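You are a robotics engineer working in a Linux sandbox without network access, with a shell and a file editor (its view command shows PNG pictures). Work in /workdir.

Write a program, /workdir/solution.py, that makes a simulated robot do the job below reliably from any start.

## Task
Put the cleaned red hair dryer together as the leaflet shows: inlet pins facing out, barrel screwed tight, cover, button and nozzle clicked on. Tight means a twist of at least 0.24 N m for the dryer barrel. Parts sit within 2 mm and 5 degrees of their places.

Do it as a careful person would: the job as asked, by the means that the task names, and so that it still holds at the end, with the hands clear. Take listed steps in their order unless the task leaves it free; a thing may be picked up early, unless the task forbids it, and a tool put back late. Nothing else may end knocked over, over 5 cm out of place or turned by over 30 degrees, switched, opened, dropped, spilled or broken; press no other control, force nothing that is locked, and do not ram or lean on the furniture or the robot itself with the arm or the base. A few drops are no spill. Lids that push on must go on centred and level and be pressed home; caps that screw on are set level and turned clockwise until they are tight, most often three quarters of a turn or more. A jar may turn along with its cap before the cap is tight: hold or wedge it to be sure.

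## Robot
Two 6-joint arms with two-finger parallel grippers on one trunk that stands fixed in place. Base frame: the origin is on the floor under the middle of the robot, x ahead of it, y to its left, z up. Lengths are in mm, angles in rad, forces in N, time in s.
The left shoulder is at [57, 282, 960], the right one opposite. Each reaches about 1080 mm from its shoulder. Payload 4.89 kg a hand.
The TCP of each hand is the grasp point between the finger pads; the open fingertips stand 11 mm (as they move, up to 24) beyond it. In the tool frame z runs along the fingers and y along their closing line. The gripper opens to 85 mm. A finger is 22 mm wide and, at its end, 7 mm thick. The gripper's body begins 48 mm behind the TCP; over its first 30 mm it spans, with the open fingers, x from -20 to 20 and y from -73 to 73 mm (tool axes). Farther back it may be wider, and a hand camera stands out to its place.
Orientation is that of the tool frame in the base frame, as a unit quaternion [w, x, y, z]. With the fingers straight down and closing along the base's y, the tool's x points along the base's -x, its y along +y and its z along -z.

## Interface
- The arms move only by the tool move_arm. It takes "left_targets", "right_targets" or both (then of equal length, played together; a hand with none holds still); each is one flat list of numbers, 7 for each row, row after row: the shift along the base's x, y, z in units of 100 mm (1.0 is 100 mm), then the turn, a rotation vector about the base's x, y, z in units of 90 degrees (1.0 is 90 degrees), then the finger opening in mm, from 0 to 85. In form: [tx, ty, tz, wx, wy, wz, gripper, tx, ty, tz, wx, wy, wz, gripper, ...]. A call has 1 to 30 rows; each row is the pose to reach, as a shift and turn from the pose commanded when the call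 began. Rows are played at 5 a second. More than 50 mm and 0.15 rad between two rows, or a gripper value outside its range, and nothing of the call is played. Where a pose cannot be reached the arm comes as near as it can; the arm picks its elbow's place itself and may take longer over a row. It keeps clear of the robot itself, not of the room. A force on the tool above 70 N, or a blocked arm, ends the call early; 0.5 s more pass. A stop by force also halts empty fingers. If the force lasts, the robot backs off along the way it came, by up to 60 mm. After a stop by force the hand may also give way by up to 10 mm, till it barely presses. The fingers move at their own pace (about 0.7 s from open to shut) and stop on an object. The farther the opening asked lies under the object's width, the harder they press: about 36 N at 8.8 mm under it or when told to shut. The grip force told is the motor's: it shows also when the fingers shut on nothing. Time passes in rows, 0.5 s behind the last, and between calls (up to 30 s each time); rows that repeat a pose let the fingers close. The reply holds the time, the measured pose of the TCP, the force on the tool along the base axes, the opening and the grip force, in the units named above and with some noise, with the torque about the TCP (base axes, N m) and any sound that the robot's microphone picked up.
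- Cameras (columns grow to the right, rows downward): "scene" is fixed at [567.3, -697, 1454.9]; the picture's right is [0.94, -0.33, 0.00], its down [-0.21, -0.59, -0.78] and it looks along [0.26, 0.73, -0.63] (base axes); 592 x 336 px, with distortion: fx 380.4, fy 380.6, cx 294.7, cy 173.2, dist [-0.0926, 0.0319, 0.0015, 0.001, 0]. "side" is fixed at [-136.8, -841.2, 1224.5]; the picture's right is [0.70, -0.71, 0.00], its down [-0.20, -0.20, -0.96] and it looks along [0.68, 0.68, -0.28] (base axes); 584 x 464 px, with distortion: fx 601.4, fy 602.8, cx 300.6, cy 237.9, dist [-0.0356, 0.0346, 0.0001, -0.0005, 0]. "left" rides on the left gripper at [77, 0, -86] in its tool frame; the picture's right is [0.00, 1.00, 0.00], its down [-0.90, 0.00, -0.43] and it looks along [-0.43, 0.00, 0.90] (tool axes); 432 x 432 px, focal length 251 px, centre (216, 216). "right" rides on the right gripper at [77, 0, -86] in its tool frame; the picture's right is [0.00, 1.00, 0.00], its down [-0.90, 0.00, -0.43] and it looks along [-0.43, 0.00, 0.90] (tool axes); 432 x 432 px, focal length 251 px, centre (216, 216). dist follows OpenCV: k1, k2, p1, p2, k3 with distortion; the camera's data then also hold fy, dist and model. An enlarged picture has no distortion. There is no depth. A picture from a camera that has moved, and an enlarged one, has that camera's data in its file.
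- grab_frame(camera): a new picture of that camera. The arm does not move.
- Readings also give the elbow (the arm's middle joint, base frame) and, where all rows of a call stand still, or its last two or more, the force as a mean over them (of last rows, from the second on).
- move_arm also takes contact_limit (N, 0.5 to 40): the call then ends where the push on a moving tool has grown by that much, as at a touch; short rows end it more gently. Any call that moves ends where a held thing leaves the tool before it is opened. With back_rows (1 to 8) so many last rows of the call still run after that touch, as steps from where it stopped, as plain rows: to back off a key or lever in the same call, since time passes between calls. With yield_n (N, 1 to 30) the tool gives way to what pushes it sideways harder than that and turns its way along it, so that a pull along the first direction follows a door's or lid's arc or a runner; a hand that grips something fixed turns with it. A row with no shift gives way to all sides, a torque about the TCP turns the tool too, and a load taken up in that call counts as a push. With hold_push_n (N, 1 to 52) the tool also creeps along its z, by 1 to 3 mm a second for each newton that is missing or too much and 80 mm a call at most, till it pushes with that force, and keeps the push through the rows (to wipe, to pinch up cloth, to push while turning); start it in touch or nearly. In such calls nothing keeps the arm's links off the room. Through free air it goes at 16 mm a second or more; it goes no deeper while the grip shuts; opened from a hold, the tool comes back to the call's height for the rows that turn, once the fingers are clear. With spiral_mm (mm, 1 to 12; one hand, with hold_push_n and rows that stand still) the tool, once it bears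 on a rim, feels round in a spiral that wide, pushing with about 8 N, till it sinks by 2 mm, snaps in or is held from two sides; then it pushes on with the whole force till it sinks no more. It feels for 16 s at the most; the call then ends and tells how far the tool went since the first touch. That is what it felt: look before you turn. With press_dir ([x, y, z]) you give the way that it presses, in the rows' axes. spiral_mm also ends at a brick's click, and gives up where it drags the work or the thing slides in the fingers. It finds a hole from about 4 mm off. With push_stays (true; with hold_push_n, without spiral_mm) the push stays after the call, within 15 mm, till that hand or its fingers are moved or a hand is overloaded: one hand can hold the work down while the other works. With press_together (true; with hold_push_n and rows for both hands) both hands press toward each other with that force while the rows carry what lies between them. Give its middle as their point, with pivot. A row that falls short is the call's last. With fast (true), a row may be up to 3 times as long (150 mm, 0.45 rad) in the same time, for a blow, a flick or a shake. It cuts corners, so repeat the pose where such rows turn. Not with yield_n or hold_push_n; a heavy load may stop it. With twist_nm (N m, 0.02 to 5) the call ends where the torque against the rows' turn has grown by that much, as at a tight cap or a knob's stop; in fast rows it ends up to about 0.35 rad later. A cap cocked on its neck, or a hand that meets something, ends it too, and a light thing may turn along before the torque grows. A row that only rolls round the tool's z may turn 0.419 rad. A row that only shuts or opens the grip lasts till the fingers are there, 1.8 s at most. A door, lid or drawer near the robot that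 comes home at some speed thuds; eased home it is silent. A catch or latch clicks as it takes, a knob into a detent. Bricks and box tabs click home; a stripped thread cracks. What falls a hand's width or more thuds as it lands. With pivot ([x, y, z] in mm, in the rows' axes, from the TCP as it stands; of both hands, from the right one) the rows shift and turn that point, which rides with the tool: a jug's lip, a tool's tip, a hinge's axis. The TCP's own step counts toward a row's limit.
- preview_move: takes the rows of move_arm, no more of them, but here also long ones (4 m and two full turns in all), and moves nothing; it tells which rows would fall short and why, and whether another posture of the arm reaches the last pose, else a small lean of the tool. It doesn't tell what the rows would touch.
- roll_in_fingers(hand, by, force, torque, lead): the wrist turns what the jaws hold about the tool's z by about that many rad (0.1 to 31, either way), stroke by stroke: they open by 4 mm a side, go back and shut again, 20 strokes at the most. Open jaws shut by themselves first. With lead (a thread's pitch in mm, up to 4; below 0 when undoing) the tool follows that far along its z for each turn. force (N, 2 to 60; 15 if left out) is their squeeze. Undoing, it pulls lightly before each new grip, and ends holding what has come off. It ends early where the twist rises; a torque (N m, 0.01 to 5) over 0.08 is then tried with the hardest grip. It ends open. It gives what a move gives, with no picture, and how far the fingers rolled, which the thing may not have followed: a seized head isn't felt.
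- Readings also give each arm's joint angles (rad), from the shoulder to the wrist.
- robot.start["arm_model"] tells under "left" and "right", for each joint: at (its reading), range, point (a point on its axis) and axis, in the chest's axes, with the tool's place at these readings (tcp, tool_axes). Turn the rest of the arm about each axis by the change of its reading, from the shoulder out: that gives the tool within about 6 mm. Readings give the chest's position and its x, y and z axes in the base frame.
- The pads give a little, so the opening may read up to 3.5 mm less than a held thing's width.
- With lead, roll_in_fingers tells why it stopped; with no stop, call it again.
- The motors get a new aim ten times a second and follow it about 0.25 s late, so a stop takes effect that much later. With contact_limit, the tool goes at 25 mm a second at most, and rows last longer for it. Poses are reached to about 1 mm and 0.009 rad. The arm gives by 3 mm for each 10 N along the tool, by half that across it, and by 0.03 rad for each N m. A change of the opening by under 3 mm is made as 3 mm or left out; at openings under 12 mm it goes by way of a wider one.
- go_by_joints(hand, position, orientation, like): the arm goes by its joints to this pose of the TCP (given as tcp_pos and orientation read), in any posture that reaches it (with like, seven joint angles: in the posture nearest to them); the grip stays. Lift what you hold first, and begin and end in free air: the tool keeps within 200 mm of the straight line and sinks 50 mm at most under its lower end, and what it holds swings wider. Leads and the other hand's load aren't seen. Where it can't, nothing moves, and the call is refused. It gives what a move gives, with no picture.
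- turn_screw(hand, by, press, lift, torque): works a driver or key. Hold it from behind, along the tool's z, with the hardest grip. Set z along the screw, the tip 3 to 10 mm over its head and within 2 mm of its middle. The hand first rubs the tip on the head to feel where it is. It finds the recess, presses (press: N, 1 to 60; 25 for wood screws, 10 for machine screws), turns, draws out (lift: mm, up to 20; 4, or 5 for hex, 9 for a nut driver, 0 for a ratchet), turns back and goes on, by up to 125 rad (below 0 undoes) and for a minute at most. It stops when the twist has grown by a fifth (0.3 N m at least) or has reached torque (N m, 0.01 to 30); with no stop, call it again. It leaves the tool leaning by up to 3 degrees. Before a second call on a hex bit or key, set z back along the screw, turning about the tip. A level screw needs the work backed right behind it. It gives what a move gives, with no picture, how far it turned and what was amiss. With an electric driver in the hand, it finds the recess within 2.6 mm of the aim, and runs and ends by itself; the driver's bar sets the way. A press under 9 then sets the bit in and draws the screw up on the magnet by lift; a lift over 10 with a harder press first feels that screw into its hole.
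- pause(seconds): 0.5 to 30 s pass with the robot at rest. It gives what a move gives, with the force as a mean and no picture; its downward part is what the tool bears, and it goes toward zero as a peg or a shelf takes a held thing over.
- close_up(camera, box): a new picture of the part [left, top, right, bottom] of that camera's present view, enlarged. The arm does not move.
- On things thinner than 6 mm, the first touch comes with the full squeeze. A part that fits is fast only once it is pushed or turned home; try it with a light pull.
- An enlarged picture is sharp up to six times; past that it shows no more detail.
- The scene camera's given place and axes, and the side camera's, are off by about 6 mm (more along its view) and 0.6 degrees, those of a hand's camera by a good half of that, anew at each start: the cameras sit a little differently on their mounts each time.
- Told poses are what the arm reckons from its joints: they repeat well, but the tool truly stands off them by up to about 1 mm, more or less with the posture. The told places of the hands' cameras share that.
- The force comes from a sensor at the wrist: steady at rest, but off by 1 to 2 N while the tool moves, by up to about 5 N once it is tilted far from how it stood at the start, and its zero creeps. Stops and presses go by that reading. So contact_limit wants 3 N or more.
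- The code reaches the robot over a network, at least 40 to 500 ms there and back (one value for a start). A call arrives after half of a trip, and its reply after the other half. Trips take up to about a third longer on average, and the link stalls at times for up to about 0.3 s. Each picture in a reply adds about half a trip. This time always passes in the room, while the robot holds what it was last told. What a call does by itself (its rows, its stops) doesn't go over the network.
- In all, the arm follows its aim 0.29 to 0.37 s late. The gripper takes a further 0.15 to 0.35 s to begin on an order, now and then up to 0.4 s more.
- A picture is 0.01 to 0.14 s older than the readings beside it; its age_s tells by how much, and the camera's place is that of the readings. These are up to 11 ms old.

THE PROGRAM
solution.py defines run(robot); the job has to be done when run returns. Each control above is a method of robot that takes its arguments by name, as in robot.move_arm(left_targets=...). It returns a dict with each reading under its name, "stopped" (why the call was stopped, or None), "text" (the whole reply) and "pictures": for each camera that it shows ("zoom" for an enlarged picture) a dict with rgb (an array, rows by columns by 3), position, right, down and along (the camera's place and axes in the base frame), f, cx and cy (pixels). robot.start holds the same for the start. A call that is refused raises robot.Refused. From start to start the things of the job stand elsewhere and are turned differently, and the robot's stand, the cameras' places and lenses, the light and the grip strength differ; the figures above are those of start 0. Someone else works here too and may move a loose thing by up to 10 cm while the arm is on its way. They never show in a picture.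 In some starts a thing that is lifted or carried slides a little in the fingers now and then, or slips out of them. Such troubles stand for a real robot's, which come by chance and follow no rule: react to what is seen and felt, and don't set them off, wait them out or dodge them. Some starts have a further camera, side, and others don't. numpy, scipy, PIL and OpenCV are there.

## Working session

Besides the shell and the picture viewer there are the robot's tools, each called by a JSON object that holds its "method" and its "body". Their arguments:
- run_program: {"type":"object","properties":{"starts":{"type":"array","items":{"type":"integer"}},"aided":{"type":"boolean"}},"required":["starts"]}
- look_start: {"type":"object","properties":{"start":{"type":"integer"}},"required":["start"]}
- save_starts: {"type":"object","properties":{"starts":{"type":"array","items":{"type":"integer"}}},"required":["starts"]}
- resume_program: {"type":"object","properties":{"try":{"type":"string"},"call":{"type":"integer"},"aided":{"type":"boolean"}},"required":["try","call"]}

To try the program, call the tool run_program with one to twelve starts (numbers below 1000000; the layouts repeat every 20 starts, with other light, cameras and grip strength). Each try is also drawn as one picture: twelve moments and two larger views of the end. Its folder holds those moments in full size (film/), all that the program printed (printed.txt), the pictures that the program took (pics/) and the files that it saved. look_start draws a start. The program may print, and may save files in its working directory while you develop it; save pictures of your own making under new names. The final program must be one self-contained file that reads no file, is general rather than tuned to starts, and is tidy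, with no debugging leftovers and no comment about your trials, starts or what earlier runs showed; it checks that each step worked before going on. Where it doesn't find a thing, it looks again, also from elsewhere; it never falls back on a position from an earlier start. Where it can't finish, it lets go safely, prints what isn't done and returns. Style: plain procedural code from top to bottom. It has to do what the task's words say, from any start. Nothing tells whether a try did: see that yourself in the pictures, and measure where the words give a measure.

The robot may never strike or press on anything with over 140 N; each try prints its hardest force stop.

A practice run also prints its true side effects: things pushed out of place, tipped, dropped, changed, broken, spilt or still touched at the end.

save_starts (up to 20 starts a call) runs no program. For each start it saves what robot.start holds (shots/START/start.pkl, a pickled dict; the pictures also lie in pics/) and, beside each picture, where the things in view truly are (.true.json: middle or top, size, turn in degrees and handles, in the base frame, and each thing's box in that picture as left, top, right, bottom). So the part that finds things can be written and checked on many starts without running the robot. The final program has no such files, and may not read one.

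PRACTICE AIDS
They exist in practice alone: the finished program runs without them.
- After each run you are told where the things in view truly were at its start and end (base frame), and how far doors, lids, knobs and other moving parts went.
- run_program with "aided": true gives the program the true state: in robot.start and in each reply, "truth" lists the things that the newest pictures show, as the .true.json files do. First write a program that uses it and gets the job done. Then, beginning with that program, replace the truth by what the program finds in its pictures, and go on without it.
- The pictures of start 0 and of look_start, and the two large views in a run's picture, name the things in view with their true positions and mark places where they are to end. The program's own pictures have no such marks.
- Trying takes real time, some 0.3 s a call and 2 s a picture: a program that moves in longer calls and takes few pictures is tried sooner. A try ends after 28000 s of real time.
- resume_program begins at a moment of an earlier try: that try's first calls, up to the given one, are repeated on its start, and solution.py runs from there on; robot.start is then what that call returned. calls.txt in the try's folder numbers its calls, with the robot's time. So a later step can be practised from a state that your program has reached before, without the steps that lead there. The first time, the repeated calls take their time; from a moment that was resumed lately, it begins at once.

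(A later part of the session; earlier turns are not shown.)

View /workdir/pics/m.png

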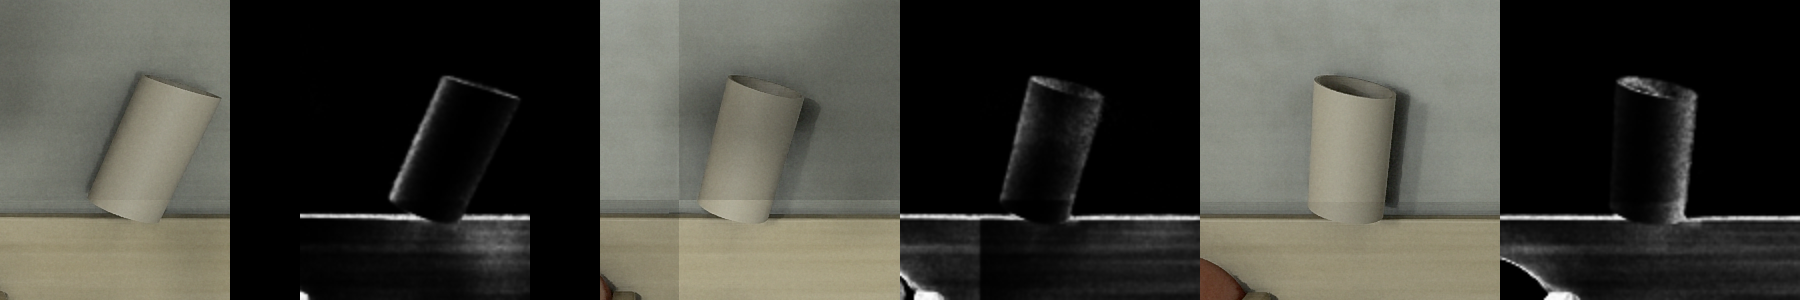

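```bash
cd /workdir && wc -l src/*.py && cat src/55_search.py
```

```text
   88 src/00_head.py
   82 src/10_mesh.py
  187 src/20_parts.py
  136 src/30_vision.py
   92 src/40_arm.py
  158 src/50_world.py
  256 src/55_search.py
  177 src/60_motion.py
  219 src/70_plan.py
  153 src/75_look.py
  299 src/80_handle.py
   99 src/90_main.py
 1946 total


# ---------------------------------------------------------------- searching pictures for things

# log(red / green) and log(blue / green), each with how far it may be off, and the lightness against the surroundings
COLOURS = dict(red=(0.76, 0.25, -0.32, 0.22, -3, 3), green=(-0.47, 0.2, -0.44, 0.2, -3, 3),
               blue=(-0.33, 0.22, 0.27, 0.25, -3, 3), yellow=(0.23, 0.18, -1.02, 0.35, -3, 3),
               black=(0.06, 0.16, -0.14, 0.25, -3, -0.6), grey=(0.06, 0.14, -0.14, 0.2, -0.9, -0.1),
               tan=(0.16, 0.13, -0.29, 0.16, -1.0, -0.35), white=(0.03, 0.11, -0.07, 0.13, 0.05, 3),
               paper=(0.02, 0.15, -0.07, 0.15, -0.3, 3))
DIRECTIONS, MARGIN, TILE, TILE_STEP = 8, 100, 48, 3


def layer_pixels(view, points):
    """Where the points lie in a view's layers, which have half its size and a margin."""
    return pixels(view, points) / 2 + MARGIN


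def colour_layers(view, pixel):
    """For each colour, how well each pixel goes with it; pixel is the size of one on the table."""
    logs, scale = np.log(cv2.GaussianBlur(np.float32(view["rgb"]), (0, 0), 1.0)[::2, ::2] + 8), min(1.0, pixel / 2.5)
    grey = cv2.resize(view["rgb"].mean(2).astype(np.uint8), None, fx=scale, fy=scale, interpolation=cv2.INTER_AREA)
    light = logs.mean(2) - np.log(cv2.resize(cv2.medianBlur(grey, 71), logs.shape[1::-1]).astype(np.float32) + 8)
    u, v = logs[..., 0] - logs[..., 1], logs[..., 2] - logs[..., 1]
    return {name: np.exp(-0.5 * (((u - u0) / du) ** 2 + ((v - v0) / dv) ** 2) ** 2
                         - 0.5 * ((light - np.clip(light, dark, bright)) / 0.2) ** 2)
            for name, (u0, du, v0, dv, dark, bright) in COLOURS.items()}


def cloth_mask(yellow, pixel):
    """The pixels of yellow patches too large to be a part."""
    mask = cv2.morphologyEx((yellow > 0.3).astype(np.uint8), cv2.MORPH_CLOSE, disc(9 / pixel))
    _, labels, stats, _ = cv2.connectedComponentsWithStats(cv2.morphologyEx(mask, cv2.MORPH_OPEN, disc(6 / pixel)))
    return ((labels > 0) & (stats[labels, cv2.CC_STAT_AREA] > (60 / pixel) ** 2)).astype(np.uint8)


def unexplained(view, known):
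    """The pixels that show neither the gripper, nor the cloth, nor any of the known (model, pose) pairs."""
    mask = 1 - view["cloth"]
    for model, pose in list(view["screens"]) + list(known):
        corners = apply(pose, model["faces"])
        corners = corners[apply(inv(view["eye"]), corners)[..., 2].min(1) > 15]
        for triangle in (pixels(view, corners) / 2).astype(np.int32):
            cv2.fillConvexPoly(mask, triangle, 0)
    return cv2.erode(mask, np.ones((3, 3), np.uint8))


def evidence(view, known):
    """Layers that tell for each pixel: is an edge of each direction near, has it each colour, is it unexplained."""
    if "layers" not in view:
        pixel = (view["eye"][2, 3] - ROOM["table"]) / max(0.5, -view["eye"][2, 2]) / view["f"]
        near = disc(CELL * max(1, 2.2 / pixel))
        edges = []
        for a in np.arange(DIRECTIONS) * np.pi / DIRECTIONS:
            slopes = (cv2.addWeighted(view["gx"], np.cos(b), view["gy"], np.sin(b), 0, dtype=cv2.CV_32F)
                      for b in (a, a + np.pi / 2))
            along, across = (np.sqrt(np.einsum("ijk,ijk->ij", slope, slope)) for slope in slopes)
            clean = np.maximum(0, across - 1.5 * along - 1.5 * view["grain"])
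            edges.append(cv2.GaussianBlur(cv2.dilate(clean / (clean + 300), near), (0, 0), 1.0)[::2, ::2].copy())
        colours = colour_layers(view, pixel)
        view["cloth"] = cloth_mask(colours["yellow"], 2 * pixel)
        view["layers"] = (255 * np.array(edges + list(colours.values()) + [np.ones_like(edges[0])])).astype(np.uint8)
    view["unexplained"] = unexplained(view, known)
    return np.pad(view["layers"] * view["unexplained"], ((0, 0), (MARGIN, MARGIN), (MARGIN, MARGIN)))


@lru_cache(None)
def aspect(name, direction):
    """An even choice of what shows of a model from a direction: edge points, their tangents, skin points, colours."""
    model, eye = MODELS[name], unit(direction) * 2000
    edge = outline(model, np.eye(4), eye)
    length = np.cumsum(model["length"][edge] * np.linalg.norm(np.cross(model["tangents"][edge], unit(eye)), axis=1))
    edge = edge[np.searchsorted(length, (np.arange(64) + 0.5) / 64 * length[-1])]
    facing = np.maximum(0, model["skin_normals"] @ unit(eye))
    skin = np.random.default_rng(0).choice(len(facing), 200, p=facing / facing.sum())
    skin = np.resize(skin[~hidden(model, eye, model["skin"][skin] + 0.3 * model["skin_normals"][skin])], 20)
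    colours = [list(COLOURS).index(colour) for colour in model["skin_colours"][skin]]
    return np.concatenate([model["points"][edge], model["skin"][skin]]), model["tangents"][edge], colours


def tile_scores(name, poses, offsets, views, layers):
    """How well the model goes with the pictures in each of the poses, shifted by each of the offsets."""
    sums = np.zeros((4, len(poses), len(offsets)), np.float32)
    middle = apply(poses[0], MODELS[name]["corners"].mean(0))
    for view, stack in zip(views, layers):
        if not in_picture(view, pixels(view, middle), -25):
            continue
        toward = np.round(3.5 * unit(view["eye"][:3, 3] - middle) @ poses[:, :3, :3]).astype(int)
        points, tangents, colours = (np.array(a) for a in zip(*[aspect(name, tuple(d)) for d in toward]))
        turned = poses[:, :3, :3].transpose(0, 2, 1)
        points = points @ turned + poses[:, None, :3, 3]
        uv = layer_pixels(view, points)
        run = layer_pixels(view, points[:, :64] + tangents @ turned) - uv[:, :64]
        direction = np.round(np.arctan2(run[..., 1], run[..., 0]) * DIRECTIONS / np.pi).astype(int) % DIRECTIONS
        plane, row = stack[0].size, stack.shape[2]
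        at = np.clip(uv, 0, row - 1).astype(int) @ (1, row)
        steps = np.round(layer_pixels(view, middle + offsets) - layer_pixels(view, middle)).astype(int) @ (1, row)
        lookups = (at[:, :64] + plane * direction, at[:, :64:4] + plane * (len(stack) - 1),
                   at[:, 64:] + plane * (DIRECTIONS + colours), at[:, 64::2] + plane * (len(stack) - 1))
        for total, index in zip(sums, lookups):
            for k in range(0, len(poses), 100):
                values = stack.take(index[k:k + 100, :, None] + steps, mode="clip")
                total[k:k + 100] += values.sum(1, np.uint16) / (255 * index.shape[1])
    return sums[0] / (sums[1] + 0.5) * np.minimum(1, sums[2] / (sums[3] + 0.1))


@lru_cache(None)
def resting_turns(name):
    """The model in all its ways of resting and at close headings, centred over the origin with its foot at zero."""
    model, poses = MODELS[name], []
    for rest in PARTS[name]["rests"] if name in PARTS else [np.eye(4)]:
        corners = apply(rest, model["corners"])
        middle = (corners.min(0) + corners.max(0)) / 2
        span = PARTS[name]["repeat"] if name in PARTS and abs(rest[2, 2]) > 0.99 else 360
        count = int(np.radians(span) * max(20, np.linalg.norm((corners - middle)[:, :2], axis=1).max()) / 7) + 1
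        poses += [turn(Z, k * span / count) @ shift(-middle[0], -middle[1], -corners[:, 2].min()) @ rest
                  for k in range(count)]
    return np.array(poses)


def tile_poses(name, spot):
    """The poses that a thing may have near a spot: on the table, on the board, or leaning on the board's edge."""
    turns, on_table = resting_turns(name), shift(spot[0], spot[1], ROOM["table"])
    if name == "housing":
        return shift(z=BOARD_THICKNESS) @ on_table @ turns
    if name == "leaflet":
        return on_table @ turns[turns[:, :3, 0] @ WHERE["board"][:3, 1] > 0.9]
    beyond = board_distance(spot)
    heights = [0] * int(beyond.max() > -TILE / 2) + [BOARD_THICKNESS] * int(beyond.max() < TILE / 2)
    poses = [shift(z=height) @ on_table @ turns for height in heights]
    for k in (0, 1):
        if -TILE * 0.7 < beyond[k] < TILE * 1.2 and beyond[1 - k] < TILE:
            outward = WHERE["board"][:3, k] * np.sign(apply(inv(WHERE["board"]), spot)[k] - BOARD_MIDDLE[k])
            upright = turns[turns[:, 2, 2] > 0.99]
            poses += [shift(z=7) @ on_table @ turn(np.cross(Z, outward), lean) @ upright for lean in (12, 23)]
    return np.concatenate(poses)


def likely_spots(name, views, layers):
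    """The middles of those tiles of the table where the pictures show edges and the thing's main colour."""
    model = MODELS[name]
    colour = max(COLOURS, key=lambda c: np.sum(model["skin_colours"] == c))
    spots = grid_points()[::int(TILE / CELL), ::int(TILE / CELL)].reshape(-1, 3) + (ROOM["table"] + 20) * Z
    found, seen = np.zeros((2, len(spots)))
    for view, stack in zip(views, layers):
        uv = pixels(view, spots)
        size = TILE * view["f"] / np.linalg.norm(spots - view["eye"][:3, 3], axis=1) / 2
        edges = stack[:DIRECTIONS].max(0) > 110
        sums = cv2.integral((edges & (stack[DIRECTIONS + list(COLOURS).index(colour)] > 110)).astype(np.uint8))
        (u0, v0), (u1, v1) = (np.clip(layer_pixels(view, spots).T + sign * 0.75 * size, 0, len(edges)).astype(int)
                              for sign in (-1, 1))
        found += in_picture(view, uv, -20) * (sums[v1, u1] - sums[v0, u1] - sums[v1, u0] + sums[v0, u0]) / size ** 2
        seen += in_picture(view, uv, 10)
    return spots[found > 0.02 * np.maximum(seen, 1)]


def colour_match(name, pose, views, others):
    """The share of the model's visible skin that has its colour in the pictures, and is not taken by other things."""
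    matches = [0.0]
    for view in views:
        toward = np.round(3.5 * unit(apply(inv(pose), view["eye"][:3, 3]))).astype(int)
        points, _, colours = aspect(name, tuple(toward))
        points = apply(pose, points[64:])
        shows = ~screened(view, points, others)
        u, v = pixels(view, points[shows]).astype(int).T // 2
        matches += list(view["layers"][DIRECTIONS + np.array(colours)[shows], v, u] * (0.3 + 0.7 * view["unexplained"][v, u]))
    return np.mean(matches) / 255


def in_place(without=()):
    """The (model, pose) pairs of the things whose places are known."""
    return [(MODELS[name], pose) for name, pose in WHERE.items() if name not in without]


def screens_of(name, pose):
    """Those other things that are near enough to hide some of the named one."""
    middle = middle_of(name, pose)
    return [(model, at) for model, at in in_place([name])
            if np.linalg.norm((apply(at, model["corners"]) - middle)[:, :2], axis=1).min() < 110]


def rated(name, pose, views, width=0.9):
    """A score from 0 to 1 for a pose: do edges and colours go with the pictures, and does it stand free?"""
    model, others = MODELS[name], screens_of(name, pose)
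    score = agreement(model, pose, views, others, width) * colour_match(name, pose, views, others) ** 0.5
    if name in PARTS and not over_housing(middle_of(name, pose)):
        points, above = skin_of(name, pose)[::10], middle_of(name, pose) + 2000 * Z
        covered = [hidden(other, apply(inv(at), above), apply(inv(at), points)).mean() for other, at in others]
        score *= (1 - max(covered, default=0)) / (1 + (off_ground(model, pose) / (2 + 6.5 * width)) ** 4)
    return score * (1 if pose[2, 2] > 0.8 else 0.9 if pose[2, 2] > -0.7 else 0.7)


def search(name, views, around=None, reach=60.0, avoid=(), tries=10):
    """The likeliest pose of a thing in the pictures, and its score; within reach of a point, off the places to avoid."""
    model, layers = MODELS[name], [evidence(view, in_place([name])) for view in views]
    steps = np.arange(TILE_STEP - TILE, TILE, 2 * TILE_STEP) / 2
    offsets = np.array([(x, y, 0) for x in steps for y in steps])
    taken = np.abs(relief([name])[0] - ROOM["table"]) > 45 if "board" in WHERE else np.zeros(GRID_SIZE, bool)
    hits = []
    for spot in likely_spots(name, views, layers):
        free = ~taken[cells(spot + offsets)]
        for place in avoid:
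            free &= np.linalg.norm((spot + offsets - place)[:, :2], axis=1) > 15
        if free.any() and (around is None or np.linalg.norm((spot - around)[:2]) < reach):
            poses = tile_poses(name, spot)
            scores = tile_scores(name, poses, offsets, views, layers) * free
            ways = np.round(poses[:, 2, :3] / 1.5) @ (1, 3, 9)
            for way in np.unique(ways):
                hits += [(scores[k].max(), way, shift(*offsets[scores[k].argmax()]) @ poses[k])
                         for k in np.argsort(-scores.max(1) * (ways == way))[:2]]
    best, tried = (None, 0.0), []
    for score, way, pose in sorted(hits, key=lambda hit: -hit[0] * (1.15 if hit[1] == 9 else 1)):
        middle = apply(pose, model["corners"].mean(0))
        if len(tried) == tries or score < 0.8 * best[1]:
            break
        if sum(w == way and np.linalg.norm(middle - m) < 20 for w, m in tried) < (3 if way == 9 else 2):
            tried.append((way, middle))
            near = [view for view in views if in_picture(view, pixels(view, middle), -10)]
            pose = fit(model, pose, near, screens_of(name, pose), (2.5, 1.6, 1.1, 0.8), (0.02, 0.02, 8, 3, 3, 0.02))
            best = max(best, (pose, rated(name, pose, near)), key=lambda option: option[1])
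    return best


def cloth_heights(views):
    """The heights of what the pictures show as a large yellow heap, for each cell of the table."""
    points = grid_points()[::3, ::3]
    heights = np.zeros(points.shape[:2], np.float32)
    for height in range(0, 150, 10):
        shown, seen = np.zeros((2, *heights.shape))
        for view in views:
            uv = pixels(view, points + (ROOM["table"] + height) * Z)
            shown += sample(view["cloth"], uv / 2) * in_picture(view, uv)
            seen += in_picture(view, uv)
        heights[(shown > 0) & (shown == seen)] = ROOM["table"] + height + 10
    return cv2.dilate(cv2.resize(heights, GRID_SIZE[::-1], interpolation=cv2.INTER_NEAREST), disc(6))


def map_room(views):
    """Measures the board and the leaflet, and notes the heights of all that must be left alone."""
    WHERE.pop("sheet", None)
    board, housing = MODELS["board"], in_place(["board"])
    WHERE["board"] = placed(levelled(fit(board, WHERE["housing"], views, housing, (3, 3, 2, 1.2, 0.7), FLAT)),
                            WHERE["housing"][:3, 3])
    for view in views:  # from so far off, each picture is a little out of line with the others
        view["eye"] = WHERE["board"] @ inv(fit(board, WHERE["board"], [view], housing, (3, 2, 1), FLAT)) @ view["eye"]
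    points = grid_points()
    ROOM["fixed"] = ground(points).astype(np.float32)
    behind_board = apply(WHERE["board"], (*BOARD_MIDDLE + (0, BOARD_HALF[1] + 100), 0))
    sheet, score = search("leaflet", views, behind_board, 200)
    if score < 0.2:
        raise Trouble("the leaflet is not seen")
    WHERE["sheet"] = sheet
    along, across, _ = (apply(inv(WHERE["board"]), points) - (*BOARD_MIDDLE, 0)).transpose(2, 0, 1)
    ROOM["fixed"] = np.maximum(ROOM["fixed"], cloth_heights(views))
    ROOM["fixed"][along < -BOARD_HALF[0] - TO_WALL] = 2000
    ROOM["fixed"][across < -BOARD_HALF[1] - TO_TABLE_EDGE] -= 50
```

```bash
cd /workdir && cat src/75_look.py && cat dev/off.py && cat /tmp/t6.py
```

```text
# ---------------------------------------------------------------- finding the housing and the parts

SEARCH_ORDER = ("dryer barrel", "handle cover", "lint filter", "fan switch", "heat switch", "dryer nozzle", "dryer motor",
                "heater coil", "heat sleeve", "hair guard", "front grille", "fan wheel", "cord inlet", "cool button")
MEASURED = set()  # the things whose poses come from close pictures
REFUTED = {name: [] for name in PARTS}  # places where a part seemed to be from afar, but not from close by


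def close_view(name, rays, facing=None):
    """A picture of a thing from another side than the rays so far; its ray is added to them."""
    points = skin_of(name)
    hands = HANDS if middle_of(name)[1] > 0 else HANDS[::-1]
    for hand in hands:
        found = viewpoint(hand, points, rays, [name], facing)
        if found:
            travel(hand, found[0], 85)
            rays.append(found[1])
            return picture_of(hand, points, 22)
    raise Trouble(f"no camera gets a view of the {name}")


def move_assembly(change):
    for name in ASSEMBLED:
        WHERE[name] = change @ WHERE[name]


def measure_housing():
    """Measures the housing from two sides; gives whether it is about where it was noted."""
    rays = []
    views = [close_view("housing", rays) for _ in range(2)]
    others = screens_of("housing", WHERE["housing"])
    pose = levelled(fit(MODELS["housing"], WHERE["housing"], views, others, stiff=LEVEL))
    if agreement(MODELS["housing"], pose, views, others) < 0.35:
        return False
    move_assembly(pose @ inv(WHERE["housing"]))
    return True


def find_housing():
    """Searches for the housing from above, unless it still stands where it was noted, and measures it."""
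    if "housing" in WHERE and measure_housing():
        return
    for hand, y in (("left", 100), ("left", 250), ("right", -50), ("right", -200)):
        pose, score = search("housing", [overview(hand, over_table(y))])
        if score > 0.2:
            move_assembly(levelled(pose) @ inv(WHERE.setdefault("housing", levelled(pose))))
            if measure_housing():
                return
    raise Trouble("the housing is not seen")


def survey(attempt):
    """Pictures of the whole work area from above; each attempt takes them from other places."""
    aside = shift(*((0, 0), (-60, -60), (35, -30))[attempt % 3])
    rows = [("left", y) for y in (-20, 140, 300)] + [("right", y) for y in (-180, -340, -500)]
    return [overview(hand, aside @ over_table(WHERE["housing"][1, 3] + y)) for hand, y in rows]


def find_parts(views, first=None):
    """Checks the loose parts' noted places in the pictures, and searches for all parts that are not there."""
    for name in loose_parts():
        for view in views:
            evidence(view, in_place([name]))
        pose = fit(MODELS[name], WHERE[name], views, screens_of(name, WHERE[name]), (1.2, 0.8), (3,) * 6)
        if rated(name, pose, views) < 0.3 and not over_housing(middle_of(name)):
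            forget(name)
    for name in sorted(SEARCH_ORDER, key=lambda part: part != first):
        if name not in WHERE:
            pose, score = search(name, views, avoid=REFUTED[name])
            if score > 0.22:
                WHERE[name] = pose


def forget(name):
    WHERE.pop(name, None)
    MEASURED.discard(name)


def best_pose(name, views):
    """The pose near the noted one that goes best with close pictures, and how well it does."""
    model, others = MODELS[name], screens_of(name, WHERE[name])
    found, _ = search(name, views, middle_of(name), 55, tries=6)

    def best_fit(starts, widths):
        poses = [fit(model, start, views, others, widths) for start in starts if start is not None]
        return max(poses, key=lambda pose: rated(name, pose, views, widths[-1]))

    pose = best_fit([WHERE[name], found], (3, 1.6, 0.8))
    for _ in range(3):
        before, pose = pose, best_fit([pose @ alike for alike in PARTS[name]["alike"]], (1.0, 0.6, 0.4))
        if np.abs(apply(pose, model["corners"]) - apply(before, model["corners"])).max() < 1:
            break
    if angle(pose[:3, 2], Z) < 10:
        level = fit(model, about(middle_of(name, pose), align(pose[:3, 2], Z)) @ pose, views, others, (1, 0.6, 0.4), LEVEL)
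        if agreement(model, level, views, others) > 0.95 * agreement(model, pose, views, others):
            pose = levelled(level)
    return pose, agreement(model, pose, views, others)


def sign_normal(name, pose):
    return pose[:3, :3] @ PARTS[name]["sign"][0]["normals"][0, 0]


def sign_strength(name, pose, views):
    """The contrast across the rim of the part's sign where this pose has it; None if no picture looks at that face."""
    sign, normal, heights = PARTS[name]["sign"][0], sign_normal(name, pose), relief([name])[0]
    points, across = apply(pose, sign["points"]), np.cross(sign["tangents"] @ pose[:3, :3].T, normal)
    contrasts = []
    for view in views:
        ray = view["eye"][:3, 3] - points[0]
        if unit(ray) @ normal > 0.4 and in_sight(view["eye"][:3, 3], points, heights) > 0.9 and not screened(view, points).any():
            grey = np.log(cv2.GaussianBlur(view["rgb"].mean(2, np.float32), (0, 0), 0.25 * view["f"] / np.linalg.norm(ray)) + 8)
            profile = sample(grey, pixels(view, np.array([points + d * across for d in (-1.8, -0.6, 0.6, 1.8)])))
            contrasts.append(float(np.mean(np.abs(np.dot((0.5, -1.5, 1.5, -0.5), profile)))))  # a step, not a slope
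    return max(contrasts, default=None)


def right_way_round(name, pose, views):
    """The pose that has the part's sign on the right face; and, if that is still open, the side to look from next."""
    poses = [pose @ way for way in PARTS[name]["sign"][1]]
    shown = [sign_strength(name, way, views) for way in poses]
    strongest, likeliest = max(((s or 0.0, way) for s, way in zip(shown, poses)), key=lambda option: option[0])
    unseen = sorted((way for s, way in zip(shown, poses) if s is None), key=lambda way: -sign_normal(name, way)[2])
    if strongest > PARTS[name]["sign"][2] or not unseen:
        return likeliest, None
    facing = sign_normal(name, unseen[0])
    return unseen[0], (facing if facing[2] > -0.6 else None)


def inspect(name):
    """Measures a loose part from two sides or more. Gives the pictures, and whether it is known which way round it is."""
    rays, facing = [], None
    views = [close_view(name, rays)]
    while len(views) < 5:
        views.append(close_view(name, rays, facing))
        pose, sure = best_pose(name, views)
        if sure < (0.25 if len(views) == 2 else 0.38):
            if name not in MEASURED:
                REFUTED[name] = REFUTED[name][-1:] + [middle_of(name)]
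            forget(name)
            raise Trouble(f"the {name} is not where it was")
        if PARTS[name]["sign"]:
            pose, facing = right_way_round(name, pose, views)
        if name == "cord inlet" and pose[2, 2] < -0.1:  # its top and its bottom are the same
            pose = pose @ about(13 * Z, turn(X, 180))
        WHERE[name] = pose
        if facing is None and (sure > 0.48 or len(views) > 2):
            break
    MEASURED.add(name)
    REFUTED[name] = []
    return views, facing is None
# offline helpers
import pickle,glob,time,sys
for f in sorted(glob.glob('/workdir/src/*.py')): exec(open(f).read())
np.set_printoptions(precision=2,suppress=True,linewidth=170)
EYES=pickle.load(open('/workdir/dev/eyes.pkl','rb'))
def cook(r,n=None):
    if 'eye' in r:
        v=make_view(dict(rgb=r['rgb'],f=r['f'],cx=r['centre'][0],cy=r['centre'][1]),r['eye']); v['screens']=[(gripper_shape(round(r['width'])),r['tool'])]
    else:
        v=make_view(dict(rgb=r['rgb'],f=r['f'],cx=r['centre'][0],cy=r['centre'][1]),r['tool']@EYES[n,r['hand']][0]); v['screens']=[(gripper_shape(round(r['width'])),r['tool'])]
    v['tool'],v['width']=r['tool'],r['width']
    return v
def load(n): return pickle.load(open(f'/workdir/runs/008_start{n}/data.pkl','rb'))
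STARTS=[3,5,6,7,11,12,14,15,18,19]
def draw(items,view,gamma=.75,occl=False):
    im=np.clip(255*(view['rgb']/255)**gamma,0,255).astype(np.uint8).copy()
    for model,pose in items:
        i=outline(model,pose,view['eye'][:3,3]); P=apply(pose,model['points'][i])
        if occl: P=P[~screened(view,P,[it for it in items if it[0] is not model])]
        for u,v in pixels(view,P): cv2.circle(im,(int(u*4-2),int(v*4-2)),4,(0,255,255),-1,cv2.LINE_AA,2)
    return im
def show(rows,scale=.7,name='m'):
    h=max(i.shape[0] for r in rows for i in r); w=max(i.shape[1] for r in rows for i in r); n=max(len(r) for r in rows)
    pad=lambda i: np.pad(i,((0,h-i.shape[0]),(0,w-i.shape[1]),(0,0)))
    im=np.vstack([np.hstack([pad(i) for i in r]+[np.zeros((h,w,3),np.uint8)]*(n-len(r))) for r in rows]); cv2.imwrite(f'/workdir/pics/{name}.png',cv2.resize(im[...,::-1],None,fx=scale,fy=scale,interpolation=cv2.INTER_AREA))
def fmt(p): return f"{p[:3,3]} z{p[:3,2]} yaw {heading(p[:3,0]):.1f}"
def ck(run,call):
    import gzip
    for k,v in pickle.load(gzip.open(f'/workdir/runs/{run}/ck{call}.pkl.gz','rb')).items():
        globals()[k].clear(); (globals()[k].extend if isinstance(v,list) else globals()[k].update)(v)
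def why(hand,start,goal,opening,maps,load=None):
    high=over_loose_parts(maps); lowest=min(start[2,3],goal[2,3])
    for height in [lowest] + [h for h in ROOM["table"] + np.arange(90, 400, 20) if h > lowest]:
        up, over = raised(hand, start, height), raised(hand, goal, height)
        def code(p,m,h):
            a=posture(hand,p)
            if a is None: return 'X'
            if np.any(a["joints"][:, 2] - 62 < m["arm"][cells(a["joints"])]): return 'A'
            return str(min(9,clearance(hand,p,opening,m,load,h)))
        print(round(height),''.join(code(p,maps,0) for p in sweep(hand,start,up,12)),'|',''.join(code(p,high,16) for p in [up]+sweep(hand,up,over)),'|',''.join(code(p,maps,0) for p in sweep(hand,over,goal,12)))
def rec(run):
    files=sorted(glob.glob(f'/workdir/runs/{run}/pics/*_zoom.png'),key=lambda f:int(f.split('/')[-1].split('_')[0]))
    R=pickle.load(open(f'/workdir/runs/{run}/record.pkl','rb'))
    return {r['call']:dict(r,file=f) for r,f in zip(R[::-1],files[::-1])}
def view_of(run,r): return cook(dict(r,rgb=cv2.imread(r['file'])[...,::-1].copy()))
def state(r):
    WHERE.clear(); WHERE.update(r['WHERE']); HELD.clear(); HELD.update(r['HELD']); ASSEMBLED[:]=r['ASSEMBLED']; ROOM['table']=r['table']
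def survey_views(run,R,calls):
    out=[]
    for k in range(0,24,4):
        q=[view_of(run,R[c]) for c in calls[k:k+4]]; first=q[0]
        rgb=np.vstack([np.hstack([v['rgb'] for v in row]) for row in (q[:2],q[2:])])
        view=make_view(dict(rgb=rgb,f=first['f'],cx=first['centre'][0],cy=first['centre'][1]),first['eye'])
        seam=slice(len(rgb)//2-3,len(rgb)//2+3); view['gx'][:,seam]=view['gy'][seam]=0
        out.append(dict(view,screens=first['screens']))
    return out
def first_survey(run):
    R=rec(run); c0=min(int(f.split('ck')[-1].split('.')[0]) for f in glob.glob(f'/workdir/runs/{run}/ck*'))
    ck(run,c0); views=survey_views(run,R,[c for c in sorted(R) if c<=c0][-24:])
    housing=in_place(['board','sheet',*PARTS])
    for view in views: view["eye"] = WHERE["board"] @ inv(fit(MODELS['board'], WHERE["board"], [view], housing, (3, 2, 1), FLAT)) @ view["eye"]
    return views
exec(open('/workdir/dev/off.py').read())
run='027_start279'; R=rec(run); ck(run,520)
calls=[c for c in sorted(R) if 425<c<=456]; views=survey_views(run,R,calls)
name='heat sleeve'
pose=shift(687,245,761.5)@turn(Z,77+90)@turn(Y,90)@shift(z=-35)
best=max((fit(MODELS[name],shift(687,245,761.5)@turn(Z,a)@turn(Y,90)@shift(z=-35),views,widths=(3,2,1.2,.8)) for a in range(0,180,20)),key=lambda p:agreement(MODELS[name],p,views,width=.9))
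layers=[evidence(v,in_place([name])) for v in views]
print(fmt(best),agreement(MODELS[name],best,views,width=.9),colour_match(name,best,views,[]),rated(name,best,views))
spots=likely_spots(name,views,layers); print(len(spots),np.linalg.norm((spots-middle_of(name,best))[:,:2],axis=1).min())
ims=[]
for v in views[:3]:
    uv=pixels(v,middle_of(name,best)).astype(int); print(uv)
    im=draw([],v); crop=lambda a,s=1: a[max(0,uv[1]//s-150//s):uv[1]//s+150//s,max(0,uv[0]//s-150//s):uv[0]//s+150//s]
    if in_picture(v,uv):
        tan=cv2.resize(crop(v['layers'][DIRECTIONS+list(COLOURS).index('tan')],2),None,fx=2,fy=2); ims+=[crop(im),np.dstack([tan]*3)]
        P=skin_of(name,best); P=P[~hidden(MODELS[name],apply(inv(best),v['eye'][:3,3]),MODELS[name]['skin']+.3*MODELS[name]['skin_normals'])]; u,w=pixels(v,P).astype(int).T
        L=np.log(v['rgb'][w,u]+8.); bg=np.log(np.median(crop(v['rgb']).mean(2))+8)
        print('u,v,light',np.percentile(L[:,0]-L[:,1],[20,50,80]),np.percentile(L[:,2]-L[:,1],[20,50,80]),np.percentile(L.mean(1)-bg,[20,50,80]))
show([ims],1)
```

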